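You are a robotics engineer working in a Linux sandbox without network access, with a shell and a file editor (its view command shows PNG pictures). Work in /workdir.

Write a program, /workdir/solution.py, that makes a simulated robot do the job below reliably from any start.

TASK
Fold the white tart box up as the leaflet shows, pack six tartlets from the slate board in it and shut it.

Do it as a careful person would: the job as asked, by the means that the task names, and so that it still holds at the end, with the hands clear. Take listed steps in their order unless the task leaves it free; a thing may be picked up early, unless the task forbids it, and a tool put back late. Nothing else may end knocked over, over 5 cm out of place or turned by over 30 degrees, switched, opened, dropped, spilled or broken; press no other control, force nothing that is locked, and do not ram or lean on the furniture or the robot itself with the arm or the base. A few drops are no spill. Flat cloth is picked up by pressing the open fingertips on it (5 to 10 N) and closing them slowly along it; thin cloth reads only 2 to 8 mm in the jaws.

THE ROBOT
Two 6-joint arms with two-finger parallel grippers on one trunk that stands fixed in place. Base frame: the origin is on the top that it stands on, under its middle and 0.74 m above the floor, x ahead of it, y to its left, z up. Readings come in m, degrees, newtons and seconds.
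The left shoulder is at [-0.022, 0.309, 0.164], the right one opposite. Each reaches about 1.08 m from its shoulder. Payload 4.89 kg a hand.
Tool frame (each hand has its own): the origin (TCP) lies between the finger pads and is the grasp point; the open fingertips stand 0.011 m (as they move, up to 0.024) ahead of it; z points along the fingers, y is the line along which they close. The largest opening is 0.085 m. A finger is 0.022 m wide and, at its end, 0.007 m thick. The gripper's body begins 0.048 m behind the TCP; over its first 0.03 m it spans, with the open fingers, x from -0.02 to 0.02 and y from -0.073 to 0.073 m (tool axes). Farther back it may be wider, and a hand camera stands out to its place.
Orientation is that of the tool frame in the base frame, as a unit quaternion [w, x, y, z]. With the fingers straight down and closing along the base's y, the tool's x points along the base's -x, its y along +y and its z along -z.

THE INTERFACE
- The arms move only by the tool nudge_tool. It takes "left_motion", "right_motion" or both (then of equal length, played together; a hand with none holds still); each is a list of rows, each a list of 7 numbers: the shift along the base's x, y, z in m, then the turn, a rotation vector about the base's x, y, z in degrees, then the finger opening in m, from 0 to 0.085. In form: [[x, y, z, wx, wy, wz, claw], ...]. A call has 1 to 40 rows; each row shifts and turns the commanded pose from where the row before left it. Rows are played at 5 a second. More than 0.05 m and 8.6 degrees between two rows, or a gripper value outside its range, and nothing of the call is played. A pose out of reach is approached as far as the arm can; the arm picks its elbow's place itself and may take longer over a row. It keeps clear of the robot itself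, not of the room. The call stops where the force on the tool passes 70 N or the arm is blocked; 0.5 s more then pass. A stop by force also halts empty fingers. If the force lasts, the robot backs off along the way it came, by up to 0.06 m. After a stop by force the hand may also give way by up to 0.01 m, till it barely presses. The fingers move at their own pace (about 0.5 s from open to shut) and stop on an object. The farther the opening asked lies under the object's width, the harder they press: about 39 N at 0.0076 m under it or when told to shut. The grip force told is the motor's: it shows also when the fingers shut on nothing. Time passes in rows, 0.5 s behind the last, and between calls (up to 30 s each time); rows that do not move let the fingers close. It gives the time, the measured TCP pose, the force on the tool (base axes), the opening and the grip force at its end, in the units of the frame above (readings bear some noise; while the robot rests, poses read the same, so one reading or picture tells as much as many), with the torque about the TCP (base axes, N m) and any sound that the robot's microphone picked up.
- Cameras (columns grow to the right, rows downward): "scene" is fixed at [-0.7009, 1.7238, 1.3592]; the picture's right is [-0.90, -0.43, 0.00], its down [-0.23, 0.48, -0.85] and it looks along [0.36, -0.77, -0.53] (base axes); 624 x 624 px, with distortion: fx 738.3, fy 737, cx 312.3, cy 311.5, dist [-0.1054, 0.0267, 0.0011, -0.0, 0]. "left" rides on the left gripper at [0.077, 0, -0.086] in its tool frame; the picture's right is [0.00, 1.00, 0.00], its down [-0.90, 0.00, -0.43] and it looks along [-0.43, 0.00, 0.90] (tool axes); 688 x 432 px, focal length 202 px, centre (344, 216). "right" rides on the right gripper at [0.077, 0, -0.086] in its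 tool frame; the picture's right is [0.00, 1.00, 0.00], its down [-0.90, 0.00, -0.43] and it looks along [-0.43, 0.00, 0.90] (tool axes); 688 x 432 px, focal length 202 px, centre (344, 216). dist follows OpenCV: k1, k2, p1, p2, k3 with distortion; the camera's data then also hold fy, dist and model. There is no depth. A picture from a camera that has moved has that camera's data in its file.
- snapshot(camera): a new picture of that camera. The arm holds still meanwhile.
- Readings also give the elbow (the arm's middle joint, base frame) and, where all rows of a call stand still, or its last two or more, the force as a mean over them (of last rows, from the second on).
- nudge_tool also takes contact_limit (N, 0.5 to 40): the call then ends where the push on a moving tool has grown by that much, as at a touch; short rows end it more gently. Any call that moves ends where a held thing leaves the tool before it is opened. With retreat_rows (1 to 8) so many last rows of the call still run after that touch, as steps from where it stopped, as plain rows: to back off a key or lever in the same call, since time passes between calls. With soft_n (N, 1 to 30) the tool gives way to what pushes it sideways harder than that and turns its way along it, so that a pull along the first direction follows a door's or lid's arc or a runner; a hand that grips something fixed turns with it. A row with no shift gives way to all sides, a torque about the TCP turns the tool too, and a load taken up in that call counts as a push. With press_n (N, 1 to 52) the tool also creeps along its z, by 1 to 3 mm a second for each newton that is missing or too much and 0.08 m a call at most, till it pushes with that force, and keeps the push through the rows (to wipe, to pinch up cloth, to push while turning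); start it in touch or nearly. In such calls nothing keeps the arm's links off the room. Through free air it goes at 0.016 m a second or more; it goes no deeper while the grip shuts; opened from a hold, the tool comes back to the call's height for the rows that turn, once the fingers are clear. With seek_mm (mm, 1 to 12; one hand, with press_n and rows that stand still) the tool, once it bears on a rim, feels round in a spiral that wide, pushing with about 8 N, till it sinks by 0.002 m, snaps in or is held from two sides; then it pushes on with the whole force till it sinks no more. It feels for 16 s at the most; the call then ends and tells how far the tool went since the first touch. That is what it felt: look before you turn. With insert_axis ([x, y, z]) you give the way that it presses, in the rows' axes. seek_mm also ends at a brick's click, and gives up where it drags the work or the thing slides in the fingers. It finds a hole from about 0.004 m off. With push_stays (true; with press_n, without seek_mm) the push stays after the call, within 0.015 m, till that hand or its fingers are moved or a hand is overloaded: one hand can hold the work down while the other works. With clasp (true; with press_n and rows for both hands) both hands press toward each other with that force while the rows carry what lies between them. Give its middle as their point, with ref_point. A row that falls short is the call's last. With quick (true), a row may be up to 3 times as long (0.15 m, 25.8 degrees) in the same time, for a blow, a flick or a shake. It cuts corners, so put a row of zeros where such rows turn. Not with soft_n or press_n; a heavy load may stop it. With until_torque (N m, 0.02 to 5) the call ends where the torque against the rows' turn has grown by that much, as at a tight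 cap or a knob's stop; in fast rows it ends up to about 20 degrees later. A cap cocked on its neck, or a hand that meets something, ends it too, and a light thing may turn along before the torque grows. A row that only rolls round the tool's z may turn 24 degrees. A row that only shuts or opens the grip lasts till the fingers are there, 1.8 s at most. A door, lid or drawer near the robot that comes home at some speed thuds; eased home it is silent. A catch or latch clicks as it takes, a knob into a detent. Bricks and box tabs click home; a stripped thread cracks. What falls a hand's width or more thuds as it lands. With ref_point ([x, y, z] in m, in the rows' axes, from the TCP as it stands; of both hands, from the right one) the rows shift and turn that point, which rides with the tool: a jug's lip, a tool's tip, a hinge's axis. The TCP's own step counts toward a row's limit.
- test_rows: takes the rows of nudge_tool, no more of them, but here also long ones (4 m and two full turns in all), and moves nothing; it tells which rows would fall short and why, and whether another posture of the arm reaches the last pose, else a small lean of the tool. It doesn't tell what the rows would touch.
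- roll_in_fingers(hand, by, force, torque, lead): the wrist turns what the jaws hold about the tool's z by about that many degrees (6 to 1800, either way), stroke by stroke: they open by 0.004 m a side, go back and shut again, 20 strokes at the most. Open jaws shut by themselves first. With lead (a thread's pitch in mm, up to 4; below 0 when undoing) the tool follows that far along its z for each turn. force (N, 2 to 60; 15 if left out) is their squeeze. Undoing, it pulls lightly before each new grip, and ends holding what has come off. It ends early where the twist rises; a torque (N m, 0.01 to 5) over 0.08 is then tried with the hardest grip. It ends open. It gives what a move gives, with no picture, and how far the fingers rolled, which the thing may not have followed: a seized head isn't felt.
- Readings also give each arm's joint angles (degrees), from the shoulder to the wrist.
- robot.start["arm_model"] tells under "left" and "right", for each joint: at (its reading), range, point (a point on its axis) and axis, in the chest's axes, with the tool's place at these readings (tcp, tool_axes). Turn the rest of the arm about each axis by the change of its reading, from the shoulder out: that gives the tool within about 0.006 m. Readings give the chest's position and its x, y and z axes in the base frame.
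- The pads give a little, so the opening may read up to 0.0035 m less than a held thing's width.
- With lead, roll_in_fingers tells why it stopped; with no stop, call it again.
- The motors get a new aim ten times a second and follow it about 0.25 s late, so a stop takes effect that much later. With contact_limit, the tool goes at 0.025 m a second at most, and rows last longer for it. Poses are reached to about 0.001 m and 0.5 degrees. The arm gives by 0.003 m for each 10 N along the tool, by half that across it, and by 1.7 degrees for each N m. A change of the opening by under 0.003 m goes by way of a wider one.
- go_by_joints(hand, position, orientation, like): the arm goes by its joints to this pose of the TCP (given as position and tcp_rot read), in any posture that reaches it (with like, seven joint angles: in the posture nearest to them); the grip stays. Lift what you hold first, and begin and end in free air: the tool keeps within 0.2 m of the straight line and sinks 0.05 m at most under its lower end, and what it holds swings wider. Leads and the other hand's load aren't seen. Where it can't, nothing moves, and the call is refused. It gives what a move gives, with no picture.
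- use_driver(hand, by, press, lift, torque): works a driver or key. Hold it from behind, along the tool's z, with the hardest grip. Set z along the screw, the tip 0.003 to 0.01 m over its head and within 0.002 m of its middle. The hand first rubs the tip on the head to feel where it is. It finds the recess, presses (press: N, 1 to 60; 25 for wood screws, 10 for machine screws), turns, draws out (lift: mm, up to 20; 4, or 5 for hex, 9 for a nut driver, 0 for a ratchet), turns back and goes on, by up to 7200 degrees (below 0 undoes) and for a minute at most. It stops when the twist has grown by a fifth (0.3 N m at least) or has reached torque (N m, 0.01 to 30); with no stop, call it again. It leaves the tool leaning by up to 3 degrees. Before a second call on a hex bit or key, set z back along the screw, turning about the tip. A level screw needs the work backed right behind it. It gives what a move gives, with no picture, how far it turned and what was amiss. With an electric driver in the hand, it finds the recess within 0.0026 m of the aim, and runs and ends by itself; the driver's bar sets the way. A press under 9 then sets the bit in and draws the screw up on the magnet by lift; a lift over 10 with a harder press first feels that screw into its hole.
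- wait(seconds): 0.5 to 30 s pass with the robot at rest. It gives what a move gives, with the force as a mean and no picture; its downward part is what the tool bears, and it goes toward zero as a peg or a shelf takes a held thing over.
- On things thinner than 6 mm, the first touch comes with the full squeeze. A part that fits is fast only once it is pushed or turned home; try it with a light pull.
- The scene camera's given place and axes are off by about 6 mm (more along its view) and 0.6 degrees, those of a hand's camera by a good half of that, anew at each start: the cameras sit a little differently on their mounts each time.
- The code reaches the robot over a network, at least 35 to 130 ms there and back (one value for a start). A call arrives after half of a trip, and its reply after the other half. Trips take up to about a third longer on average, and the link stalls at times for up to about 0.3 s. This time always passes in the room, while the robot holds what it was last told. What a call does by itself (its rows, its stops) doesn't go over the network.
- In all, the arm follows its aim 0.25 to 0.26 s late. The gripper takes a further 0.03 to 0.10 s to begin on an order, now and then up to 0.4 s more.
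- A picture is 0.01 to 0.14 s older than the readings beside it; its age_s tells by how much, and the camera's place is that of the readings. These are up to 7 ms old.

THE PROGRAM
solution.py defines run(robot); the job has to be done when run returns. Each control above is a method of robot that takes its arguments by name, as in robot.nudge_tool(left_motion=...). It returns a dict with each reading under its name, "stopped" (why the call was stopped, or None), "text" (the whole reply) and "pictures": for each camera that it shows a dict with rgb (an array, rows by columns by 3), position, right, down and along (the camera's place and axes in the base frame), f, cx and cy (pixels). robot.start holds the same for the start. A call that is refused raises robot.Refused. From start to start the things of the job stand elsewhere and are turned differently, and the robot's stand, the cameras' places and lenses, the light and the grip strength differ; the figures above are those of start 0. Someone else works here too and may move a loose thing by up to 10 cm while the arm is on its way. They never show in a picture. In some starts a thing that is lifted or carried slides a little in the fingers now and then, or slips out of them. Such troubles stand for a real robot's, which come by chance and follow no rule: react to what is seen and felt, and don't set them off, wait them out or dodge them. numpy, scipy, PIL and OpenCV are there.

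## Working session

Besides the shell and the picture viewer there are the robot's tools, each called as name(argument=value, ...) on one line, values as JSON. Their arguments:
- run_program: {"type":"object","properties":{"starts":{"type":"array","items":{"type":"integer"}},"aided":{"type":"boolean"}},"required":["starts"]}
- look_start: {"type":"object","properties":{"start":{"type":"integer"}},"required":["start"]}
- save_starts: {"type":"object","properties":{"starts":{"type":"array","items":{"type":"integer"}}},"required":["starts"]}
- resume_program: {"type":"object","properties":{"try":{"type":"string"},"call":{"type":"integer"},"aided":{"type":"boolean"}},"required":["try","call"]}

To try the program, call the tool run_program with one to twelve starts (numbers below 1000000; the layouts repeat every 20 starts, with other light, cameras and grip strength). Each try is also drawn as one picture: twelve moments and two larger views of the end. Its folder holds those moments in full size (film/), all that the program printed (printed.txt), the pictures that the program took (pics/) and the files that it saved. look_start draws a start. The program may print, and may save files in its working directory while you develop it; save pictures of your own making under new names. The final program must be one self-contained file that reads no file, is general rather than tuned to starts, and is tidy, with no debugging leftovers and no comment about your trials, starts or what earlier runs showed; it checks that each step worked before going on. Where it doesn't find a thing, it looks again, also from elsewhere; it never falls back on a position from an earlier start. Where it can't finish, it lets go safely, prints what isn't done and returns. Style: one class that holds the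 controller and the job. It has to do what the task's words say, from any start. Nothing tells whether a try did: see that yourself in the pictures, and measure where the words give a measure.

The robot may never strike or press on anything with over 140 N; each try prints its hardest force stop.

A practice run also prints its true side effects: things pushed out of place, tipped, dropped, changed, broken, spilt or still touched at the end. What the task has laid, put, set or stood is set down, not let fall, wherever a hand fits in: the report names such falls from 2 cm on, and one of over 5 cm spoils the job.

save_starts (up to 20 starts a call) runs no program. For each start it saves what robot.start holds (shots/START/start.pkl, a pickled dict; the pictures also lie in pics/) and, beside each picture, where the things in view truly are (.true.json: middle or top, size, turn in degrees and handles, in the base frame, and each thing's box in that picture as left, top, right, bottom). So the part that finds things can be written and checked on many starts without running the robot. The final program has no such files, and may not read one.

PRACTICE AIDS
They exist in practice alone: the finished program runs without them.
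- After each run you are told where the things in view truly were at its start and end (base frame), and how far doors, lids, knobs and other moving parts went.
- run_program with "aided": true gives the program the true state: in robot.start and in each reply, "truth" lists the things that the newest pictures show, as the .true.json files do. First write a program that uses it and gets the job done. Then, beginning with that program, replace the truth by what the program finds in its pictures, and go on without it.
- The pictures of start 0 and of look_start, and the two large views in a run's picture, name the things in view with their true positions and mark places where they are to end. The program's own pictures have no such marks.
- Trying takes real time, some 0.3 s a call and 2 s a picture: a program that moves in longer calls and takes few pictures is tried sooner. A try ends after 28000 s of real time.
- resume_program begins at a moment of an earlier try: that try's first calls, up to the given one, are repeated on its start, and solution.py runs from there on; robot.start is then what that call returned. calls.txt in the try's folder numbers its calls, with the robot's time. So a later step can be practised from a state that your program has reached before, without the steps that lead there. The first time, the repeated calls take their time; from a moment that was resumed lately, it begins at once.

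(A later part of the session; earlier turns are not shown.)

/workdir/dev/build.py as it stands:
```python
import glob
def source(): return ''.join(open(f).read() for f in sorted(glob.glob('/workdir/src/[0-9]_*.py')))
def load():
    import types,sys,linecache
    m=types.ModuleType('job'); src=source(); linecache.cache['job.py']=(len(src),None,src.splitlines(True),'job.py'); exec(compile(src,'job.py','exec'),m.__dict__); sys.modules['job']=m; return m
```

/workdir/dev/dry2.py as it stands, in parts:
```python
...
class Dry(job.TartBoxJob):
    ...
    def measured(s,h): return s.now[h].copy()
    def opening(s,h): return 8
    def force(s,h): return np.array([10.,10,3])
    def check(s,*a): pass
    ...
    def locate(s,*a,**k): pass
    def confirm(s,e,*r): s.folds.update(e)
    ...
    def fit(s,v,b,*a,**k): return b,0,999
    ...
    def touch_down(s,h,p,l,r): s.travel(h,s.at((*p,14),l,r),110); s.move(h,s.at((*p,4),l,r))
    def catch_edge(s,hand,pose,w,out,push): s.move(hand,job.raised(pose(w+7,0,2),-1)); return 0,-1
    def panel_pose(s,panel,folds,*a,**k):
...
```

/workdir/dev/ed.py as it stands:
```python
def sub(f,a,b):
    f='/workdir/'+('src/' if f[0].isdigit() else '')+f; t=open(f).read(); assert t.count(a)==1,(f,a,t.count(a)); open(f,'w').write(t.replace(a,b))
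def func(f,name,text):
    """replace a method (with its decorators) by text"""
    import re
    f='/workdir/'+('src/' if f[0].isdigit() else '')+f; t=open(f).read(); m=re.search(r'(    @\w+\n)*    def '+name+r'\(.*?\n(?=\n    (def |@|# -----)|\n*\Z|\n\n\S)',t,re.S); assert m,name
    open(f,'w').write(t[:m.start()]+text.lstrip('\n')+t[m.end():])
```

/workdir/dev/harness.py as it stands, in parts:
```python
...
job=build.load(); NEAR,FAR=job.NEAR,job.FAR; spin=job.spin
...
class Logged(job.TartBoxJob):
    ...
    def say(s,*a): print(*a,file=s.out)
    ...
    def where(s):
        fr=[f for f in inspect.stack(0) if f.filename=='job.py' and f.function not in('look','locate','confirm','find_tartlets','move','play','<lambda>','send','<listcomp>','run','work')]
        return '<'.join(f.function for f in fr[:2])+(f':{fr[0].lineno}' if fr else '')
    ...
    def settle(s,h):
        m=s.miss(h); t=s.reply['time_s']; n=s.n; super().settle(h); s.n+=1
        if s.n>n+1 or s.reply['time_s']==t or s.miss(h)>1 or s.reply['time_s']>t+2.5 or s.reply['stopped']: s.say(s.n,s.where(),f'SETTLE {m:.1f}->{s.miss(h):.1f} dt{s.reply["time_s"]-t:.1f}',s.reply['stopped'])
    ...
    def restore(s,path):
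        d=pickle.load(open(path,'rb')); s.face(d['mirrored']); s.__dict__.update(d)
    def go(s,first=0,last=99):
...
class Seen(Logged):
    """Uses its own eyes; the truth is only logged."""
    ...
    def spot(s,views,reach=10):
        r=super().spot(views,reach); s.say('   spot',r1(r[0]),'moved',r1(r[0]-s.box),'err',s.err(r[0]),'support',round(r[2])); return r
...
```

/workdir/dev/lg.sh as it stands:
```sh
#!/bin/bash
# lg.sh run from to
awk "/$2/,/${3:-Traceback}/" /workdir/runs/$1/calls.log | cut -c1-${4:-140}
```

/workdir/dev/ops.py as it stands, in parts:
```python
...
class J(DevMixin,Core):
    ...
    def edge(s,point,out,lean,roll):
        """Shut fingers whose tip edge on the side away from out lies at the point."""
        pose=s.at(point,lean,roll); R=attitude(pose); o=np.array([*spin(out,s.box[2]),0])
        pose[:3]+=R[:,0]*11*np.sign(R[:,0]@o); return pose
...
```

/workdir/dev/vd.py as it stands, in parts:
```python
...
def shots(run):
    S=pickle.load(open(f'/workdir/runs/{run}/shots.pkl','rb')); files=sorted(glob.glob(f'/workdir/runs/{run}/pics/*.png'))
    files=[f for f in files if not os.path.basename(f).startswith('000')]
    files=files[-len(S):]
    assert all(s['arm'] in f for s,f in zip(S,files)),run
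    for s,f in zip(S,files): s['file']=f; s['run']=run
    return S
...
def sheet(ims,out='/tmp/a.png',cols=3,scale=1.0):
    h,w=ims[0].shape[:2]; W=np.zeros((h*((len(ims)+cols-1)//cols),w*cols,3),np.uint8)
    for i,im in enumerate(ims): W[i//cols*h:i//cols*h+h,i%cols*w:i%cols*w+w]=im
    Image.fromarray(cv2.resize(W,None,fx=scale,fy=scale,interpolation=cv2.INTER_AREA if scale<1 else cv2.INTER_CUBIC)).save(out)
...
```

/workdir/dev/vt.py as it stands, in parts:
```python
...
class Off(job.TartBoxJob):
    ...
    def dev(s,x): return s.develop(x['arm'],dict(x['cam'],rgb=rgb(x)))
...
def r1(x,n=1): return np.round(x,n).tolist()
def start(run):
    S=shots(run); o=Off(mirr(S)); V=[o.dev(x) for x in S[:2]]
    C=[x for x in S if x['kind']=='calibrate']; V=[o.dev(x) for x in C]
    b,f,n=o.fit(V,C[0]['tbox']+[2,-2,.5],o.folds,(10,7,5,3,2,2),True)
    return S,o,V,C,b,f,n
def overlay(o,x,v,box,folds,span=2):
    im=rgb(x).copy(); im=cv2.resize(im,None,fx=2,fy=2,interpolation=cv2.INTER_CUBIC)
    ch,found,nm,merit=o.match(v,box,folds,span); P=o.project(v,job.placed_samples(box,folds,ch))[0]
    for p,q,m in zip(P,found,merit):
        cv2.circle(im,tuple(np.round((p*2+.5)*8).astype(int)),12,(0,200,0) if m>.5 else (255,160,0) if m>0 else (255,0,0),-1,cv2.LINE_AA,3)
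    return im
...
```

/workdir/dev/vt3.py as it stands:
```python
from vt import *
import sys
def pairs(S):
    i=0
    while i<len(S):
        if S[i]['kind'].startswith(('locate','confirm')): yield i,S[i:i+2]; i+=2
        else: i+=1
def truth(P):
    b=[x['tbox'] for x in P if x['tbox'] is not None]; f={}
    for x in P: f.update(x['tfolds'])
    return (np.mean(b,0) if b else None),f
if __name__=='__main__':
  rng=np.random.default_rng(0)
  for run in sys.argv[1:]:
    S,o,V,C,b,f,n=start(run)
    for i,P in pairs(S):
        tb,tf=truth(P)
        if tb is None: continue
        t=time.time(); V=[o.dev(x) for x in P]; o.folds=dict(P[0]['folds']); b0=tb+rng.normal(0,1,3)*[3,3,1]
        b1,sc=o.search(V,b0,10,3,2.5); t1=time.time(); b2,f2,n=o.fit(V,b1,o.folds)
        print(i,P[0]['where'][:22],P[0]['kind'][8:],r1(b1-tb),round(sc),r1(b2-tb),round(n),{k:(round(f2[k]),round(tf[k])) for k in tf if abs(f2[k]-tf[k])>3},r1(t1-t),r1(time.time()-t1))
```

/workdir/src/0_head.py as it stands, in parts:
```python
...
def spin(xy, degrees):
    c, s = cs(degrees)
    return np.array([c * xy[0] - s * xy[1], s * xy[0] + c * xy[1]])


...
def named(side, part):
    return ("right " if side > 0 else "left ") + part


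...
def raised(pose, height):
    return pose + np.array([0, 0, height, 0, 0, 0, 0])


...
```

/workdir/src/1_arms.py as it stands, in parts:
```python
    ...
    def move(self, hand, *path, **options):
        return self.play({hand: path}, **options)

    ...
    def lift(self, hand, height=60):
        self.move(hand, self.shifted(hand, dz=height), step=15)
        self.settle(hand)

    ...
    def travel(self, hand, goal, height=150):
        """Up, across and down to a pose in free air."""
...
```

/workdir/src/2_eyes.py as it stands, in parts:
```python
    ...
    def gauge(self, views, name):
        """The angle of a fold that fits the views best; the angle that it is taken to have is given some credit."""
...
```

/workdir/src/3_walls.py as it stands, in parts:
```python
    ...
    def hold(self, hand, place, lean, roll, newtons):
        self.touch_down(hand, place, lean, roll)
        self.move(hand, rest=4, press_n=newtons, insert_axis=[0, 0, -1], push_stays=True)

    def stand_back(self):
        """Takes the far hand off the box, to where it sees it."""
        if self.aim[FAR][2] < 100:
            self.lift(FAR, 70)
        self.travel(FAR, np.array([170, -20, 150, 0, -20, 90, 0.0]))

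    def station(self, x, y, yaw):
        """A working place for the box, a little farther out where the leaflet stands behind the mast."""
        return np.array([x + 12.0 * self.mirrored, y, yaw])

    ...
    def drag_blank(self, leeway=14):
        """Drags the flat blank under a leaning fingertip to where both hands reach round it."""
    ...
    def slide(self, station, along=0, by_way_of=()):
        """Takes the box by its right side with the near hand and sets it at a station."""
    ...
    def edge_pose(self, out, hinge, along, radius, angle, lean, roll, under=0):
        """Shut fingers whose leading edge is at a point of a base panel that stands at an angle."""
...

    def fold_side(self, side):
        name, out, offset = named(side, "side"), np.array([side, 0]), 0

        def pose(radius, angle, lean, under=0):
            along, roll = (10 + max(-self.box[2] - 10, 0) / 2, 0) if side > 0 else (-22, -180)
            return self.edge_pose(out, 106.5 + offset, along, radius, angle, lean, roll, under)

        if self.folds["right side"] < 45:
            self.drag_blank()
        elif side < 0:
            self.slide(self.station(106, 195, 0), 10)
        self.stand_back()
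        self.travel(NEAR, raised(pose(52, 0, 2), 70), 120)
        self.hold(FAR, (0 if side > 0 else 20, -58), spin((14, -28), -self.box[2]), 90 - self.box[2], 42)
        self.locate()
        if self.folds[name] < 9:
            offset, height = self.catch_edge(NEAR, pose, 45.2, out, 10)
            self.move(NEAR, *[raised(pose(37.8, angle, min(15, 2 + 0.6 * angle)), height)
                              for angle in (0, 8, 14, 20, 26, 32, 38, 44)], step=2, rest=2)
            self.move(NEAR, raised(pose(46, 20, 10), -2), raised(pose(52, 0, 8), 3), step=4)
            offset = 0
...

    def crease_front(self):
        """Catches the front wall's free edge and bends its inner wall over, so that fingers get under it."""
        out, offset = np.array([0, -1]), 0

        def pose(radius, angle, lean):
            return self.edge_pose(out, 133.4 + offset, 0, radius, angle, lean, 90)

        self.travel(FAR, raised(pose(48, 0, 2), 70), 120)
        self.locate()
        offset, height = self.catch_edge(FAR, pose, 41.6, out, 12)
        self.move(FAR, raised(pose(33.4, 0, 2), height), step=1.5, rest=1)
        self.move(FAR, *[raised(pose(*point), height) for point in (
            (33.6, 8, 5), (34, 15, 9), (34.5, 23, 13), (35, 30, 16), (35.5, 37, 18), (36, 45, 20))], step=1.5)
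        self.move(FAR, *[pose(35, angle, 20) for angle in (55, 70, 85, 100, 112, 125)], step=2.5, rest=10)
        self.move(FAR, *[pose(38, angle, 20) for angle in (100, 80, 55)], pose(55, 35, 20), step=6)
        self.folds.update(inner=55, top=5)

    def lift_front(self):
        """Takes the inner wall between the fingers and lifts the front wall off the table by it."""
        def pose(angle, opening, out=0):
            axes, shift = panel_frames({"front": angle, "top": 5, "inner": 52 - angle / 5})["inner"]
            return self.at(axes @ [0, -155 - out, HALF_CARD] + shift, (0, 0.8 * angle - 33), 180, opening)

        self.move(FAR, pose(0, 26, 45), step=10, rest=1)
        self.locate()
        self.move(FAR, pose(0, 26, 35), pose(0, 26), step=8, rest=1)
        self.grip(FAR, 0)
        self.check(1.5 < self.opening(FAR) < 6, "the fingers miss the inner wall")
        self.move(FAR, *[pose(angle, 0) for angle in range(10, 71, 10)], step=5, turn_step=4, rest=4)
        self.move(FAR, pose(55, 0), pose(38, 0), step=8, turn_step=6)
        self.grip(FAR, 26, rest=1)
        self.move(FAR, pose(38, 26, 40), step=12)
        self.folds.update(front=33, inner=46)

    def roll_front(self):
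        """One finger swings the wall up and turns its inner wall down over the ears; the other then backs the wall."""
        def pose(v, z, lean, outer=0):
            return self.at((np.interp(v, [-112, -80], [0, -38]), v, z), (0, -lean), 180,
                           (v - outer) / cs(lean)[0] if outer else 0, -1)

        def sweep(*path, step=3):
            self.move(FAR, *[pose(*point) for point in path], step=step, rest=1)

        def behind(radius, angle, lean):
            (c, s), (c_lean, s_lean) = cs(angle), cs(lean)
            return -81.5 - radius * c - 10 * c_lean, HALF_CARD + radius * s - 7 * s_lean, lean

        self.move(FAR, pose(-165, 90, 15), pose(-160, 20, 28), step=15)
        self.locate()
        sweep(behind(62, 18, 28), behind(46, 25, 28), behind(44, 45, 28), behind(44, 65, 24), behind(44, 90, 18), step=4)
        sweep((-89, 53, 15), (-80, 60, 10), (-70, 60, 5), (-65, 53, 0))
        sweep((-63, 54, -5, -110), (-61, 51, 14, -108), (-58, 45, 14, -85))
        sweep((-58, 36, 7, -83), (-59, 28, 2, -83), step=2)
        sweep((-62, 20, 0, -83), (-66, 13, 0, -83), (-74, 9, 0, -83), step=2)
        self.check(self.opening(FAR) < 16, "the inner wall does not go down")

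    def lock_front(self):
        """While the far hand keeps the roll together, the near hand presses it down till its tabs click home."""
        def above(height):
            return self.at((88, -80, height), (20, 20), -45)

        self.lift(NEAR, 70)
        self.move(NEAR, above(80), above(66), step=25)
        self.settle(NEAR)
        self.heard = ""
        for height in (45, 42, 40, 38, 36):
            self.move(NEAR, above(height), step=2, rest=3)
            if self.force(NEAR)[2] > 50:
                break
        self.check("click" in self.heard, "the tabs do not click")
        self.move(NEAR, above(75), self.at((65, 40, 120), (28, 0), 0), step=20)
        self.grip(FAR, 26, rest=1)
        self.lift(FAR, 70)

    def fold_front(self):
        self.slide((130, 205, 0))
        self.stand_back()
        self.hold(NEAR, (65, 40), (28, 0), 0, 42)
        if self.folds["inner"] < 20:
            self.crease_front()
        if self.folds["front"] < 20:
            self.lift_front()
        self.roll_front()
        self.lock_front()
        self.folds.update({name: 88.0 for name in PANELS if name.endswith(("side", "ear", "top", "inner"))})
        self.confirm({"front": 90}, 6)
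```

resume_program(try="071_start25", call=270, aided=true)

```text
start 25: the program crashed; ended at 473 s after 0 calls; force stops 0; side effects: tart box is still touched; picture: runs/072_start25/film.png
truly, at the start (base frame, m): white tart box middle [0.198, -0.152, 0.002], turned -148.0 degrees; tartlet middle [0.135, 0.16, 0.021], turned 17.0 degrees; white tart box inside top [0.199, -0.153, 0.003], turned -148.0 degrees; tartlet middle [0.244, 0.183, 0.021], turned 64.0 degrees; tartlet middle [0.179, 0.227, 0.021], turned -30.0 degrees; tartlet middle [0.2, 0.117, 0.021], turned 111.0 degrees; white tart box left side middle [0.307, -0.083, 0.002], turned to 0.0 degrees (shut 90.0, open 0.0); white tart box left back ear middle [0.363, -0.17, 0.002], turned to 0.0 degrees (shut 90.0, open 0.0); white tart box left front ear middle [0.25, 0.008, 0.002], turned to -0.0 degrees (shut 90.0, open 0.0); white tart box left lid wing middle [0.409, -0.262, 0.002], turned to 0.0 degrees (shut 90.0, open 0.0); white tart box back wall middle [0.254, -0.24, 0.002], turned to -0.0 degrees (shut 90.0, open 0.0); white tart box front wall middle [0.142, -0.064, 0.002], turned to -0.0 degrees (shut 90.0, open 0.0); white tart box wall top middle [0.128, -0.042, 0.002], turned to -0.0 degrees (shut 90.0, open 0.0); white tart box inner wall middle [0.115, -0.02, 0.002], turned to 0.0 degrees (shut 90.0, open 0.0); slate board middle [0.157, 0.194, 0.006], turned -124.0 degrees
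truly, at the end (base frame, m): white tart box middle [0.131, -0.209, 0.001], turned -179.0 degrees; tartlet middle [0.135, 0.16, 0.021], turned 17.0 degrees; white tart box inside top [0.131, -0.21, 0.003], turned -179.0 degrees; tartlet middle [0.07, 0.204, 0.021], turned -77.0 degrees; tartlet middle [0.244, 0.183, 0.021], turned 64.0 degrees; tartlet middle [0.115, 0.27, 0.021], turned -124.0 degrees; tartlet middle [0.179, 0.227, 0.021], turned -30.0 degrees; tartlet middle [0.2, 0.117, 0.021], turned 111.0 degrees; white tart box left back ear middle [0.218, -0.287, 0.027], turned to 85.2 degrees (shut 90.0, open 0.0); white tart box inner wall middle [0.129, -0.081, 0.052], turned to 44.7 degrees (shut 90.0, open 0.0); white tart box left side middle [0.241, -0.206, 0.024], turned to 82.0 degrees (shut 90.0, open 0.0); white tart box wall top middle [0.129, -0.086, 0.028], turned to 5.9 degrees (shut 90.0, open 0.0); white tart box front wall middle [0.129, -0.108, 0.014], turned to 32.1 degrees (shut 90.0, open 0.0); white tart box back wall middle [0.134, -0.313, 0.002], turned to 0.3 degrees (shut 90.0, open 0.0); white tart box left front ear middle [0.211, -0.127, 0.028], turned to 86.2 degrees (shut 90.0, open 0.0); white tart box left lid wing middle [0.255, -0.412, 0.002], turned to 0.1 degrees (shut 90.0, open 0.0)
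truly, parts that move: white tart box left side turns from 90 (shut) to 0 (open) degrees: 0 at the start, 0 to 140.1 on the way, 82 at the end; white tart box left back ear turns from 90 (shut) to 0 (open) degrees: 0 at the start, -11.7 to 157.6 on the way, 85.2 at the end; white tart box left front ear turns from 90 (shut) to 0 (open) degrees: -0 at the start, -11.8 to 160.3 on the way, 86.2 at the end; white tart box left lid wing turns from 90 (shut) to 0 (open) degrees: 0 at the start, 0 to 0.1 on the way, 0.1 at the end; white tart box back wall turns from 90 (shut) to 0 (open) degrees: -0 at the start, -0.5 to 0.3 on the way, 0.3 at the end; white tart box front wall turns from 90 (shut) to 0 (open) degrees: -0 at the start, -0.1 to 67.2 on the way, 32.1 at the end; white tart box wall top turns from 90 (shut) to 0 (open) degrees: -0 at the start, -0 to 15 on the way, 5.9 at the end; white tart box inner wall turns from 90 (shut) to 0 (open) degrees: 0 at the start, 0 to 100 on the way, 44.7 at the end
Traceback (most recent call last):
  File "solution.py", line 3, in run
    def run(robot): exec(open('/workdir/dev/exp.py').read(),globals(),{'robot':robot})
                    ~~~~^^^^^^^^^^^^^^^^^^^^^^^^^^^^^^^^^^^^^^^^^^^^^^^^^^^^^^^^^^^^^^
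  File "<string>", line 18, in <module>
  File "<string>", line 3, in front
NameError: name 'glob' is not defined. Did you forget to import 'glob'?
```

```bash
cd /workdir; cut -c1-150 $(ls -d runs/* | tail -1)/calls.log
```

```text
(no output)
```

```bash
cd /workdir/dev; cat > ../solution.py <<'EOF'
import sys; sys.path.insert(0,'/workdir/dev')
from harness import *
def run(robot): exec(open('/workdir/dev/exp.py').read(),dict(globals(),robot=robot))
EOF
cat > front.py <<'EOF'
from harness import *
def front(robot,dv,path,lock=True):
    s=Seen(robot); s.restore('../071_start25/state_222.pkl'); s.n=270
    s.aim={h:s.measured(h) for h in(NEAR,FAR)}; s.box=np.array([131.2,206.8,-1.5]); s.folds.update(front=33,inner=46,top=5); cs=job.cs
    s.locate(); s.box=np.mean([x['tbox'] for x in s.shots if x['tbox'] is not None],0)+[0,dv,0]
    def pose(v,z,lean,outer=0): return s.at((np.interp(v,[-112,-80],[0,-38]),v,z),(0,-lean),180,(v-outer)/cs(lean)[0] if outer else 0,-1)
    def sweep(*path,step=3): s.move(FAR,*[pose(*p) for p in path],step=step,rest=1)
    def behind(radius,angle,lean):
        (c,si),(cl,sl)=cs(angle),cs(lean); return -81.5-radius*c-10*cl,1.5+radius*si-7*sl,lean
    s.aim[FAR]=pose(-160,20,28); s.settle(FAR)
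    sweep(behind(62,18,28),behind(46,25,28),behind(44,45,28),behind(44,65,24),behind(44,90,18),step=4)
    sweep((-89,53,15),(-80,60,10),(-70,60,5),(-65,53,0))
    sweep((-63,54,-5,-110),(-61,51,14,-108),(-58,45,14,-86))
    for p in path: sweep(p,step=2)
    if lock:
        try: s.lock_front()
        except RuntimeError as e: s.say(e)
    return s
EOF
cat > exp.py <<'EOF'
from front import *
front(robot,1.7,[(-56,36,7,-84.5),(-55,28,2,-84.5),(-57,21,0,-84.5),(-61,15,0,-84.5),(-66,11,0,-84.5),(-75,9,0,-84.5)])
EOF
cat > last.sh <<'EOF'
#!/bin/bash
cd /workdir; tail -n +${1:-1} $(ls -d runs/* | tail -1)/calls.log | sed 's/!! (.*held thing left.*/!!left/; s/<[a-z_]*:[0-9]*//' | cut -c1-${2:-130}
EOF
chmod +x last.sh
```

```text
(no output)
```

resume_program(try="071_start25", call=270, aided=true)

```text
start 25: the program ran to its end; ended at 515 s after 22 calls; force stops 0; side effects: tart box front is still touched; tart box roll is still touched; tart box inner is still touched; picture: runs/073_start25/film.png
truly, at the start (base frame, m): white tart box middle [0.198, -0.152, 0.002], turned -148.0 degrees; tartlet middle [0.135, 0.16, 0.021], turned 17.0 degrees; white tart box inside top [0.199, -0.153, 0.003], turned -148.0 degrees; tartlet middle [0.244, 0.183, 0.021], turned 64.0 degrees; tartlet middle [0.179, 0.227, 0.021], turned -30.0 degrees; tartlet middle [0.2, 0.117, 0.021], turned 111.0 degrees; white tart box left side middle [0.307, -0.083, 0.002], turned to 0.0 degrees (shut 90.0, open 0.0); white tart box left back ear middle [0.363, -0.17, 0.002], turned to 0.0 degrees (shut 90.0, open 0.0); white tart box left front ear middle [0.25, 0.008, 0.002], turned to -0.0 degrees (shut 90.0, open 0.0); white tart box left lid wing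 middle [0.409, -0.262, 0.002], turned to 0.0 degrees (shut 90.0, open 0.0); white tart box back wall middle [0.254, -0.24, 0.002], turned to -0.0 degrees (shut 90.0, open 0.0); white tart box front wall middle [0.142, -0.064, 0.002], turned to -0.0 degrees (shut 90.0, open 0.0); white tart box wall top middle [0.128, -0.042, 0.002], turned to -0.0 degrees (shut 90.0, open 0.0); white tart box inner wall middle [0.115, -0.02, 0.002], turned to 0.0 degrees (shut 90.0, open 0.0); slate board middle [0.157, 0.194, 0.006], turned -124.0 degrees
truly, at the end (base frame, m): white tart box middle [0.133, -0.21, 0.003], turned -179.0 degrees; tartlet middle [0.135, 0.16, 0.021], turned 17.0 degrees; white tart box inside top [0.133, -0.211, 0.004], turned -179.0 degrees; tartlet middle [0.07, 0.204, 0.021], turned -77.0 degrees; tartlet middle [0.244, 0.183, 0.021], turned 64.0 degrees; tartlet middle [0.115, 0.27, 0.021], turned -124.0 degrees; tartlet middle [0.179, 0.227, 0.021], turned -30.0 degrees; tartlet middle [0.2, 0.117, 0.021], turned 111.0 degrees; white tart box inner wall middle [0.131, -0.134, 0.027], turned to 109.4 degrees (shut 90.0, open 0.0); white tart box front wall middle [0.131, -0.128, 0.024], turned to 90.2 degrees (shut 90.0, open 0.0); white tart box wall top middle [0.131, -0.131, 0.048], turned to 70.8 degrees (shut 90.0, open 0.0); white tart box left front ear middle [0.209, -0.129, 0.025], turned to 89.7 degrees (shut 90.0, open 0.0); white tart box left side middle [0.24, -0.207, 0.025], turned to 88.3 degrees (shut 90.0, open 0.0); white tart box right front ear middle [0.002, -0.106, 0.006], turned to -0.1 degrees (shut 90.0, open 0.0); white tart box right side middle [0.004, -0.213, 0.007], turned to 10.9 degrees (shut 90.0, open 0.0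); white tart box left back ear middle [0.216, -0.288, 0.026], turned to 85.0 degrees (shut 90.0, open 0.0)
truly, parts that move: white tart box left side turns from 90 (shut) to 0 (open) degrees: 0 at the start, 0 to 88.3 on the way, 88.3 at the end; white tart box left back ear turns from 90 (shut) to 0 (open) degrees: 0 at the start, 0 to 85.2 on the way, 85 at the end; white tart box left front ear turns from 90 (shut) to 0 (open) degrees: -0 at the start, -0 to 97.8 on the way, 89.7 at the end; white tart box left lid wing turns from 90 (shut) to 0 (open) degrees: 0 at the start, 0 to 0.1 on the way, 0.1 at the end; white tart box back wall turns from 90 (shut) to 0 (open) degrees: -0 at the start, -0.9 to 0.3 on the way, -0.9 at the end; white tart box front wall turns from 90 (shut) to 0 (open) degrees: -0 at the start, -0 to 91.4 on the way, 90.2 at the end; white tart box wall top turns from 90 (shut) to 0 (open) degrees: -0 at the start, -0 to 70.8 on the way, 70.8 at the end; white tart box inner wall turns from 90 (shut) to 0 (open) degrees: 0 at the start, 0 to 124.5 on the way, 109.4 at the end
```

```bash
cd /workdir; dev/last.sh
```

```text
   spot [131.4, 210.4, -1.2] moved [0.2, 3.6, 0.3] err [-0.0, 1.7, -0.2] support 106
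274   f[-25,-91,43] F[1,-3,0] w0.0 WT=6 IW=49 FW=91 RF=93 LS=11 box[131.6, 208.6, -1.2] 
275   f[-38,-65,54] F[-1,0,5] w0.0 IW=76 WT=13 RF=98 
276   f[-38,-71,43] F[0,-3,3] w30.0 IW=94 FW=87 RF=89 
277   f[-37,-69,36] F[0,0,4] w29.1 WT=16 IW=105 FW=91 RF=91 
278   f[-38,-69,32] F[0,-3,10] w30.0 miss4 WT=18 IW=110 
279   f[-37,-70,27] F[1,-5,14] w28.4 miss6 WT=22 IW=115 RS=84 
280   f[-37,-72,19] F[0,-6,10] w24.5 miss4 WT=30 IW=120 RS=86 
281   f[-37,-75,15] F[1,-3,7] w19.6 IW=124 WT=37 
282   f[-38,-80,11] F[0,-1,5] w9.2 WT=54 RS=87 
283 lift  n[65,35,9] F[0,-1,0] w0.0 miss68 WT=49 !!left
284 lift  n[67,36,77] F[0,0,0] w0.0 WT=56 box[131.4, 209.8, -1.1]t1 
286 lock_front:803  n[88,-79,66] F[1,0,0] w0.0 IW=122 
288 lock_front:807  n[88,-80,51] F[-5,1,21] w0.0 miss6 IW=121 WT=59 
289 lock_front:807  n[88,-80,51] F[-8,2,31] w0.0 miss9  
290 lock_front:807  n[89,-80,51] F[-9,2,38] w0.0 miss11 IW=118 WT=61 
291 lock_front:807  n[89,-80,50] F[-11,2,45] w0.0 miss12 IW=115 WT=65 RF=90 box[132.4, 209.8, -1.1]t1 
292 lock_front:807  n[89,-80,50] F[-10,4,47] w0.0 miss14 IW=110 WT=71 
the tabs do not click
```

```bash
cd /workdir/dev; python - <<'EOF'
from ed import *
sub('3_walls.py','''        sweep((-63, 54, -5, -110), (-61, 51, 14, -108), (-58, 45, 14, -85))
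        sweep((-58, 36, 7, -83), (-59, 28, 2, -83), step=2)
        sweep((-62, 20, 0, -83), (-66, 13, 0, -83), (-74, 9, 0, -83), step=2)
        self.check(self.opening(FAR) < 16, "the inner wall does not go down")
''','''        sweep((-63, 54, -5, -110), (-61, 51, 14, -108), (-58, 45, 14, -86))
        for point in ((-56, 36, 7), (-55, 28, 2), (-57, 21, 0), (-61, 15, 0), (-66, 11, 0), (-74.5, 9, 0)):
            sweep((*point, -84), step=2)
        self.check(self.opening(FAR) < 19, "the inner wall does not go down")
''')
sub('3_walls.py','''        for height in (45, 42, 40, 38, 36):
            self.move(NEAR, above(height), step=2, rest=3)
            if self.force(NEAR)[2] > 50:
''','''        for height in (44, 41, 38, 36, 34, 32, 30, 28):
            self.move(NEAR, above(height), step=2, rest=3)
            if self.force(NEAR)[2] > (45 if "click" in self.heard else 58):
''')
EOF
cat > front.py <<'EOF'
from harness import *
def front(robot,dv,last=6):
    class T(Seen):
        def locate(s,*a,**k):
            super().locate(*a,**k)
            if 'roll_front' in s.where(): s.box=np.mean([x['tbox'] for x in s.shots[-2:] if x['tbox'] is not None],0)+[0,dv,0]
    s=T(robot); s.restore('../058_start1/state_214.pkl'); s.mounts={'left':np.array([-0.3,1.3,6.6,-0.4,0.1,-0.2]),'right':np.array([-0.1,-1.9,-1.2,0.1,-0.4,0])}; s.tints={'left':.1,'right':.08}
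    s.go(6,last); return s
EOF
cat > exp.py <<'EOF'
from front import *
front(robot,2)
EOF
```

```text
(no output)
```

resume_program(try="058_start1", call=214, aided=true)

```text
start 1: the program ran to its end; ended at 455 s after 57 calls; force stops 0; side effects: tart box is still touched; tart box inner is still touched; picture: runs/074_start1/film.png
truly, at the start (base frame, m): white tart box middle [0.157, 0.199, 0.002], turned -21.0 degrees; tartlet middle [0.057, -0.235, 0.021], turned -104.0 degrees; white tart box inside top [0.157, 0.201, 0.003], turned -21.0 degrees; tartlet middle [0.129, -0.264, 0.021], turned 162.0 degrees; tartlet middle [0.087, -0.16, 0.021], turned -57.0 degrees; tartlet middle [0.159, -0.19, 0.021], turned -151.0 degrees; tart box leaflet middle [0.468, 0.132, 0.133], turned -105.0 degrees; white tart box right front ear middle [0.238, 0.053, 0.002], turned to -0.0 degrees (shut 90.0, open 0.0); white tart box right side middle [0.277, 0.153, 0.002], turned to 0.0 degrees (shut 90.0, open 0.0); white tart box right back ear middle [0.314, 0.25, 0.002], turned to 0.0 degrees (shut 90.0, open 0.0)
truly, at the end (base frame, m): white tart box middle [0.133, 0.208, 0.001], turned -1.0 degrees; white tart box inside top [0.133, 0.209, 0.003], turned -1.0 degrees; tartlet middle [0.129, -0.264, 0.021], turned 162.0 degrees; tartlet middle [0.231, -0.219, 0.021], turned 115.0 degrees; white tart box wall top middle [0.132, 0.134, 0.049], turned to 19.1 degrees (shut 90.0, open 0.0); white tart box front wall middle [0.132, 0.129, 0.024], turned to 98.4 degrees (shut 90.0, open 0.0); white tart box right back ear middle [0.223, 0.287, 0.03], turned to 85.0 degrees (shut 90.0, open 0.0); white tart box inner wall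 middle [0.132, 0.158, 0.054], turned to 58.7 degrees (shut 90.0, open 0.0); white tart box right side middle [0.246, 0.206, 0.023], turned to 73.4 degrees (shut 90.0, open 0.0); white tart box left front ear middle [0.041, 0.148, 0.03], turned to 127.5 degrees (shut 90.0, open 0.0); white tart box right front ear middle [0.224, 0.146, 0.03], turned to 127.8 degrees (shut 90.0, open 0.0); white tart box back wall middle [0.134, 0.312, 0.002], turned to 0.3 degrees (shut 90.0, open 0.0); white tart box left side middle [0.02, 0.209, 0.023], turned to 73.4 degrees (shut 90.0, open 0.0); white tart box left back ear middle [0.045, 0.289, 0.03], turned to 84.8 degrees (shut 90.0, open 0.0); white tart box right lid wing middle [0.255, 0.412, 0.002], turned to 0.0 degrees (shut 90.0, open 0.0); white tart box lid middle [0.136, 0.411, 0.002], turned to -0.3 degrees (shut 90.0, open 0.0)
truly, parts that move: white tart box right front ear turns from 90 (shut) to 0 (open) degrees: -0 at the start, -0 to 147.8 on the way, 127.8 at the end; white tart box right side turns from 90 (shut) to 0 (open) degrees: 0 at the start, 0 to 82 on the way, 73.4 at the end; white tart box right back ear turns from 90 (shut) to 0 (open) degrees: 0 at the start, 0 to 85.1 on the way, 85 at the end; white tart box left side turns from 90 (shut) to 0 (open) degrees: 82.1 at the start, 67.7 to 82.1 on the way, 73.4 at the end; white tart box left back ear turns from 90 (shut) to 0 (open) degrees: 84.9 at the start, 84.8 to 84.9 on the way, 84.8 at the end; white tart box left front ear turns from 90 (shut) to 0 (open) degrees: 84.4 at the start, 84.3 to 139.3 on the way, 127.5 at the end; white tart box back wall turns from 90 (shut) to 0 (open) degrees: 0.1 at the start, -0.1 to 2.2 on the way,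 0.3 at the end; white tart box front wall turns from 90 (shut) to 0 (open) degrees: 0 at the start, 0 to 101.1 on the way, 98.4 at the end
FAILED rolling the front wall RuntimeError('the inner wall does not go down') call 271 270 s real
```

```bash
cd /workdir; dev/last.sh | tail -32
```

```text
   spot [132.6, 212.6, -1.2] moved [2.6, 5.9, -1.4] err [0.6, 1.4, 0.3] support 86
254 lift_front  f[-1,-146,20] F[0,0,-1] w25.7  
255 grip  f[0,-143,21] F[2,7,1] w3.0 IW=34 WT=11 FW=9 box[132.2, 209.6, -1.3] 
256 lift_front  f[1,-91,70] F[1,1,-11] w2.8 IW=25 WT=10 FW=75 BW=2 box[132.4, 208.2, -1.1]t2 
257 lift_front  f[2,-120,56] F[3,9,-11] w3.3 IW=27 FW=49 
258 grip  f[2,-121,57] F[1,1,-2] w25.8 IW=19 WT=6 FW=48 BW=0 box[133.2, 206.8, -0.6] 
259 lift_front  f[0,-125,95] F[0,1,0] w25.8 IW=17 FW=37 
260 roll_front  f[1,-161,20] F[0,-1,0] w0.0  
   spot [133.2, 208.1, -0.2] moved [0.6, -4.4, 1.0] err [-0.0, 1.3, 0.3] support 88
263 sweep  f[-25,-92,42] F[1,-2,1] w0.0 FW=90 LF=90 RF=90 LS=81 
264 sweep  f[-39,-66,58] F[3,-3,8] w0.0 miss5 IW=31 WT=17 RS=74 FW=101 LF=139 RF=148 LS=72 
265 sweep  f[-39,-72,44] F[0,-3,4] w32.8 WT=11 IW=24 RS=70 FW=100 LF=123 RF=127 LS=68 
266 sweep  f[-39,-69,39] F[0,0,9] w34.8 miss5 WT=16 IW=35 LF=117 RF=122 
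267 sweep  f[-39,-68,35] F[-1,1,12] w35.3 miss7 WT=20 IW=44 FW=98 RF=119 
268 sweep  f[-39,-68,32] F[2,2,19] w37.7 miss10 IW=50 LF=122 RF=123 
269 sweep  f[-39,-67,28] F[-1,5,22] w40.6 miss13 IW=53 LF=124 RF=124 LS=71 
270 sweep  f[-38,-68,24] F[-1,4,23] w47.4 miss12 IW=57 RS=73 LF=127 RF=127 LS=73 
271 sweep  f[-39,-73,22] F[-1,5,20] w56.9 miss10 IW=59 
Traceback (most recent call last):
  File "/workdir/dev/harness.py", line 66, in go
    if first<=i<=last: s.mark(f'{i} {name}'); step()
                                              ~~~~^^
  File "job.py", line 823, in fold_front
    self.roll_front()
    ~~~~~~~~~~~~~~~^^
  File "job.py", line 795, in roll_front
    self.check(self.opening(FAR) < 19, "the inner wall does not go down")
    ~~~~~~~~~~^^^^^^^^^^^^^^^^^^^^^^^^^^^^^^^^^^^^^^^^^^^^^^^^^^^^^^^^^^^
  File "job.py", line 354, in check
    raise RuntimeError(complaint)
RuntimeError: the inner wall does not go down
```

```bash
cd /workdir; dev/last.sh | sed -n 8,24p; for s in 21 25 29 39; do dev/lg.sh 071_start$s 'crease_front' 'lift_front' 120 | sed 's/<[a-z_]*:[0-9]*//' | grep -v travel; done
```

```text
225 slide  n[109,0,21] F[0,0,0] w2.7 box[129.8, 206.8, 0.0] 
226 grip  n[109,0,22] F[0,0,0] w29.9  
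227 lift  n[109,1,72] F[1,0,0] w29.9  
   spot [130.5, 205.9, -0.1] moved [0.5, 0.9, -0.1] err [0.7, -0.7, 0.1] support 167
231 travel  f[40,-218,128] F[0,0,0] w0.0  
233 travel  n[65,40,89] F[0,0,0] w0.0  
234 travel  n[66,40,13] F[1,1,0] w0.0  
236 touch_down  n[65,40,8] F[0,0,1] w0.0 miss11  !! (left hand): the force on the tool changed by as much as was asked; the c
237 hold  n[65,40,7] F[-6,0,33] w0.0  
238 travel  f[1,-194,96] F[1,1,0] w0.0  
239 travel  f[0,-195,73] F[-1,0,-1] w0.0  
   spot [130.0, 206.7, 0.2] moved [-0.5, 0.8, 0.2] err [-0.2, -0.1, 0.2] support 108
243 catch_edge  f[1,-193,7] F[0,0,0] w0.0  
245 catch_edge  f[2,-194,0] F[0,-1,3] w0.0  
246 catch_edge  f[-1,-187,0] F[0,-12,6] w0.0 miss4  
247 crease_front  f[-2,-186,0] F[-1,-19,8] w0.0 miss6 box[130.8, 208.2, -0.6] 
248 crease_front  f[-2,-177,21] F[-5,-18,5] w0.0 miss6 IW=15 WT=15 box[131.6, 209.6, -0.9] 
   spot [131.9, 204.3, -0.1] moved [-0.2, 0.6, 0.1] err [1.0, -0.3, 0.0] support 109
240 catch_edge  f[0,-193,6] F[0,0,0] w0.0  
242 catch_edge  f[0,-193,0] F[-2,-3,6] w0.0  
243 catch_edge  f[0,-193,0] F[0,0,0] w0.0  
244 catch_edge  f[0,-193,0] F[-1,-1,6] w0.0  
245 catch_edge  f[0,-186,0] F[1,-15,6] w0.0  
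246 catch_edge  f[0,-186,0] F[0,-11,5] w0.0  
247 crease_front  f[-1,-186,0] F[0,-17,6] w0.0 miss5 box[131.9, 205.7, -0.5] 
248 crease_front  f[-2,-177,21] F[-3,-17,5] w0.0 miss5 IW=14 WT=15 box[132.4, 207.7, -1.0] 
249 crease_front  f[0,-129,27] F[1,-3,3] w0.0 IW=102 WT=12 
250 crease_front  f[-1,-192,29] F[-1,1,0] w0.0 IW=55 WT=6 
251 lift_front  f[0,-171,58] F[0,0,-1] w25.6  
   spot [130.2, 205.7, -0.1] moved [-0.3, 0.6, 0.1] err [0.4, 1.4, -0.1] support 142
250 catch_edge  f[0,-193,6] F[0,1,0] w0.1  
252 catch_edge  f[0,-193,0] F[0,-1,3] w0.1  
253 catch_edge  f[0,-188,0] F[1,-15,6] w0.1 miss5  
254 catch_edge  f[0,-188,0] F[0,-11,5] w0.1 box[130.6, 205.3, -0.5] 
255 crease_front  f[-1,-187,0] F[0,-18,6] w0.1 miss6  
256 crease_front  f[-2,-178,22] F[-4,-18,4] w0.1 miss6 IW=15 WT=16 box[131.1, 207.6, -1.4] 
257 crease_front  f[0,-128,27] F[2,-3,3] w0.1 IW=103 WT=14 
258 crease_front  f[0,-193,30] F[0,0,0] w0.1 IW=56 WT=6 
259 lift_front  f[0,-170,58] F[0,1,0] w25.4  
   spot [130.1, 205.7, -0.3] moved [-0.2, -0.6, -0.0] err [-0.7, 0.5, -0.2] support 116
242 catch_edge  f[-1,-193,6] F[0,0,0] w0.1  
244 catch_edge  f[-1,-193,0] F[0,-1,3] w0.1  
245 catch_edge  f[-1,-188,0] F[-1,-14,7] w0.1 miss4  
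246 crease_front  f[-1,-187,0] F[-2,-19,7] w0.1 miss5  
247 crease_front  f[-2,-178,21] F[-4,-19,5] w0.1 miss6 IW=15 WT=15 box[131.6, 208.0, -1.1] 
248 crease_front  f[0,-128,28] F[1,-3,3] w0.1 IW=106 WT=10 
249 crease_front  f[0,-192,30] F[0,0,0] w0.1 IW=58 WT=3 
250 lift_front  f[0,-171,57] F[-1,0,0] w26.0  
   spot [129.8, 205.7, -0.2] moved [-0.3, 0.6, 0.0] err [-1.1, 0.4, -0.1] support 127
240 catch_edge  f[1,-193,6] F[0,-1,0] w0.0  
242 catch_edge  f[0,-193,0] F[0,-1,3] w0.0  
243 catch_edge  f[0,-187,0] F[-1,-14,6] w0.0 miss4  
244 crease_front  f[-1,-187,0] F[-2,-19,9] w0.0 miss5  
245 crease_front  f[-2,-178,22] F[-4,-18,4] w0.0 miss6 IW=15 WT=15 box[131.9, 207.6, -0.8] 
246 crease_front  f[-1,-129,28] F[1,-3,3] w0.0 IW=103 WT=13 
247 crease_front  f[0,-192,29] F[0,0,1] w0.0 IW=55 WT=6 
248 lift_front  f[0,-172,58] F[-1,0,1] w26.1  
```

```bash
cd /workdir; dev/last.sh | sed -n 25,29p; cd dev; cat > vt8.py <<'EOF'
from vt3 import *
S,o,V,C,b,f,n=start('058_start1'); S=shots('074_start1'); ims=[]
for i,P in pairs(S):
    if 'lift_front' in P[0]['where']:
        tb,tf=truth(P); V=[o.dev(x) for x in P]; o.folds=dict(P[0]['folds']); o.box=P[0]['box']; b2,f2,n=o.spot(V); print(r1(tb),r1(b2),tf,{k:round(f2[k]) for k in('inner','top','front')})
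        ims+=[overlay(o,x,v,b2,f2) for x,v in zip(P,V)]
sheet(ims,cols=2,scale=.6)
EOF
python vt8.py
```

```text
249 crease_front  f[-1,-133,30] F[-2,-23,13] w0.0 miss8 IW=26 WT=13 FW=32 box[132.0, 211.8, -1.6] 
250 crease_front  f[0,-193,29] F[0,1,1] w0.0 IW=17 WT=6 FW=14 
251 lift_front  f[0,-172,58] F[0,0,1] w25.7  
   spot [132.6, 212.6, -1.2] moved [2.6, 5.9, -1.4] err [0.6, 1.4, 0.3] support 86
254 lift_front  f[-1,-146,20] F[0,0,-1] w25.7  
[132.0, 211.2, -1.6] [132.3, 212.6, -1.3] {'right back ear': 85.0, 'right side': 81.8, 'inner': 17.3, 'top': 5.5, 'back': 0.3, 'front': 14.3, 'right front ear': 87.0, 'left front ear': 84.3, 'left back ear': 84.9, 'right wing': 0.0, 'lid': -0.2, 'left side': 82.0} {'inner': 55, 'top': 5, 'front': 0}
```

View /tmp/a.png

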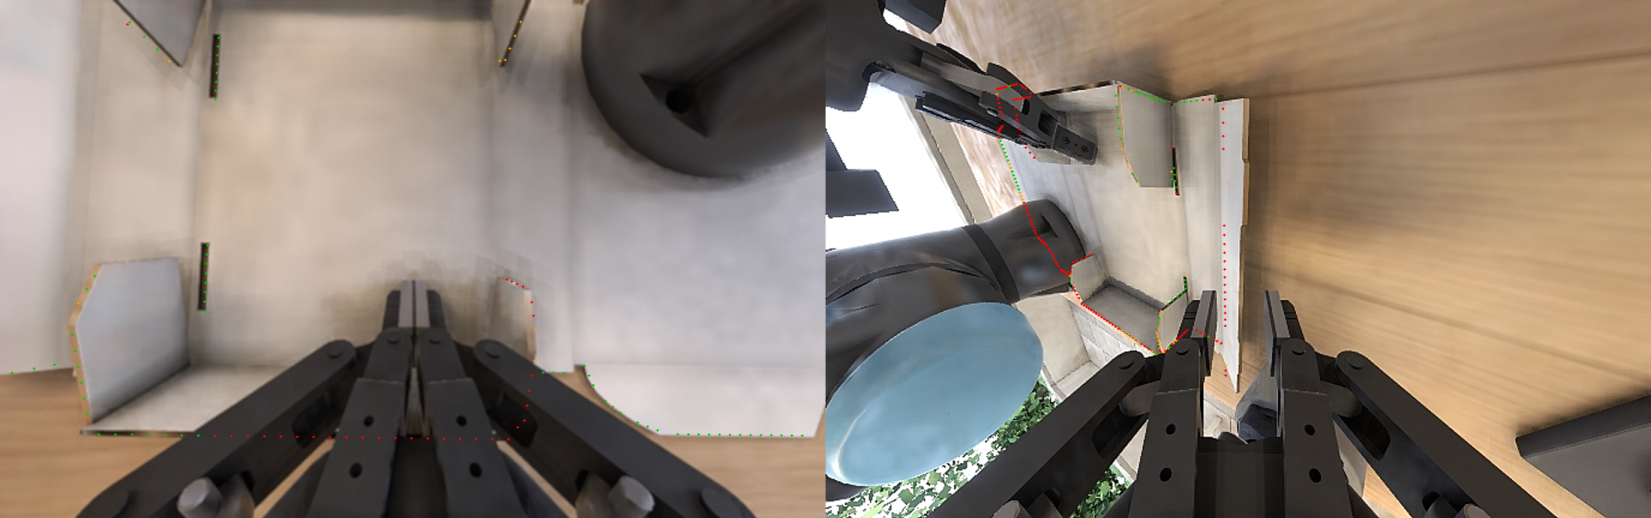

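```bash
cd /workdir/dev; python - <<'EOF'
from ed import *
func('3_walls.py','catch_edge','''
    def catch_edge(self, hand, pose, width, out):
        """Sets the fingertips on the table and against a flat panel's edge. Gives the edge's offset and the height."""
        self.move(hand, raised(pose(width + 7, 0, 2), 10), raised(pose(width + 7, 0, 2), 5), step=20)
        self.settle(hand)
        height, radius = -2.0, width - 3
        for _ in range(5):
            self.move(hand, raised(pose(width + 7, 0, 2), height), step=0.7, rest=2)
            felt = self.force(hand)[2]
            if 1 < felt < 6:
                break
            height += (felt - 3) / 3.5 if felt > 1 else -1
        for _ in range(6):
            self.move(hand, raised(pose(radius, 0, 2), height), step=1.5, rest=2)
            felt = self.force(hand)[:2] @ out
            if abs(felt - 10) < 2.5:
                return radius + felt / 2.3 - width, height
            radius -= np.clip((10 - felt) / 2.5, -2, 3)
        raise RuntimeError("the fingers do not catch the card's edge")

    def fold_up(self, hand, name, out, hinge, width, along, roll, most):
        """Lifts a flat panel by its edge, gets the fingertips under it and bends it well past upright."""
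        out, offset = np.array(out), 0

        def pose(radius, angle, lean, under=0):
            return self.edge_pose(out, hinge + offset, along, radius, angle, lean, roll, under)

        self.locate()
        if self.folds[name] < 8:
            offset, height = self.catch_edge(hand, pose, width, out)
            self.move(hand, *[raised(pose(width - 7.4, angle, min(15, 2 + 0.6 * angle)), height)
                              for angle in (0, 8, 14, 20, 26, 32, 38, 44)], step=2, rest=2)
            self.move(hand, raised(pose(width + 1, 20, 10), -2), raised(pose(width + 7, 0, 8), 3), step=4)
            offset = 0
            self.confirm({name: 15}, 7)
        else:
            self.move(hand, raised(pose(width + 9, 0, 8), 3), step=10, rest=1)
        self.move(hand, raised(pose(width - 7, 0, 10), 3), step=3, rest=2)
        offset = -1
        self.move(hand, *[pose(width - 5 - angle / 10, angle, 12) for angle in (10, 20, 30, 40)], step=2.5, rest=2)
        self.move(hand, *[pose(radius, angle, 10) for radius, angle in ((36, 50), (35, 60), (34, 70), (33, 85))],
                  *[pose(32, angle, 8, HALF_CARD) for angle in np.linspace(105, most, 4)], step=3)
        self.move(hand, rest=35 if most > 130 else 10)
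        rest = most / 2
        self.move(hand, *[pose(35, angle, 8, HALF_CARD) for angle in np.linspace(most - 17, rest, 4)],
                  raised(pose(45, rest - 4, 8), 30), raised(pose(45, rest - 4, 8), 70), step=8, rest=1)
''')
func('3_walls.py','fold_side','''
    def fold_side(self, side):
        if self.folds["right side"] < 45:
            self.drag_blank()
        elif side < 0:
            self.slide(self.station(106, 195, 0), 10)
        along, roll = (10 + max(-self.box[2] - 10, 0) / 2, 0) if side > 0 else (-22, -180)
        self.stand_back()
        self.travel(NEAR, raised(self.edge_pose((side, 0), 106.5, along, 52, 0, 2, roll), 70), 120)
        self.hold(FAR, (0 if side > 0 else 20, -58), spin((14, -28), -self.box[2]), 90 - self.box[2], 42)
        self.fold_up(NEAR, named(side, "side"), (side, 0), 106.5, 45.2, along, roll, 147)
        self.confirm({named(side, "side"): 83}, 11)
''')
func('3_walls.py','crease_front','''
    def crease_front(self):
        """With the front wall pinned down, bends its inner wall over, so that fingers can take it."""
        self.hold(NEAR, (45, -99), (22, 6), -90, 42)
        self.travel(FAR, raised(self.edge_pose((0, -1), 133.4, 12, 50, 0, 2, 90), 70), 120)
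        self.fold_up(FAR, "inner", (0, -1), 133.4, 43.4, 12, 90, 118)
        self.folds["top"] = 8
        self.confirm({"inner": 50}, 14)
        self.stand_back()
        self.lift(NEAR, 70)
''')
sub('3_walls.py','''        self.hold(NEAR, (65, 40), (28, 0), 0, 42)
        if self.folds["inner"] < 20:
            self.crease_front()
''','''        if self.folds["inner"] < 36:
            self.crease_front()
        self.hold(NEAR, (65, 40), (28, 0), 0, 42)
''')
sub('3_walls.py','''        self.move(FAR, pose(0, 26, 45), step=10, rest=1)
''','''        self.travel(FAR, pose(0, 26, 65), 130)
        self.move(FAR, pose(0, 26, 45), step=10, rest=1)
''')
sub('dev/dry2.py','def catch_edge(s,hand,pose,w,out,push)','def catch_edge(s,hand,pose,w,out)')
EOF
python -c "
from dry2 import *
go((66,167,-11),False,last=6,limit=15)" | grep -E "^  (6):|calls"
cat > vt9.py <<'EOF'
from vt3 import *
for run in ['071_start21','071_start25','071_start29','071_start39']:
    S,o,V,C,b,f,n=start(run)
    for i,P in pairs(S):
        if any(k in P[0]['where'] for k in('lift_front','crease','roll_fr')):
            tb,tf=truth(P); o.folds=dict(P[0]['folds']); o.box=P[0]['box']; V=[o.dev(x) for x in P]; o.box=o.spot(V)[0]; out=[]
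            for g in(0,15,50): o.folds['inner']=g; a=o.gauge(V,'inner'); out.append(round(o.fit(V,o.box,{**o.folds,'inner':a})[1]['inner']))
            print(P[0]['where'][:10],tf.get('inner'),out)
EOF
python vt9.py
```

```text
  6:crease_front/fold_up far mast 3 [142, 20, 26, 0, -10, 90, 0]
  6:crease_front/fold_up far NF -7 [142, 72, 53, 0, -8, 90, 0]
  6:lift_front far mast -1 [130, 47, 40, 0, -33, 180, 26]
  6:lift_front far NF 9 [130, 124, 92, 0, 23, 180, 0]
  6:lift_front/grip far mast -1 [130, 47, 40, 0, -33, 180, 0]
  6:roll_front far mast 2 [130, 34, 41, 0, -28, 180, 0]
  6:roll_front/sweep far mast 0 [130, 48, 39, 0, -28, 180, 0]
  6:lock_front near NF 3 [226, 133, 53, 20, 20, -45, 0]
(66, 167, -11) False 173 calls 412 s
crease_fro 0.0 [0, 0, 0]
lift_front 55.3 [96, 95, 47]
roll_front 45.9 [45, 19, 46]
crease_fro -0.0 [0, -1, 0]
lift_front 55.5 [108, 107, 103]
roll_front 44.3 [47, 47, 46]
crease_fro 0.0 [1, -1, -1]
lift_front 57.5 [104, 104, 103]
roll_front 47.2 [44, 43, 45]
crease_fro -0.0 [0, -1, -1]
lift_front 55.3 [104, 103, 103]
roll_front 46.3 [45, 44, 46]
```

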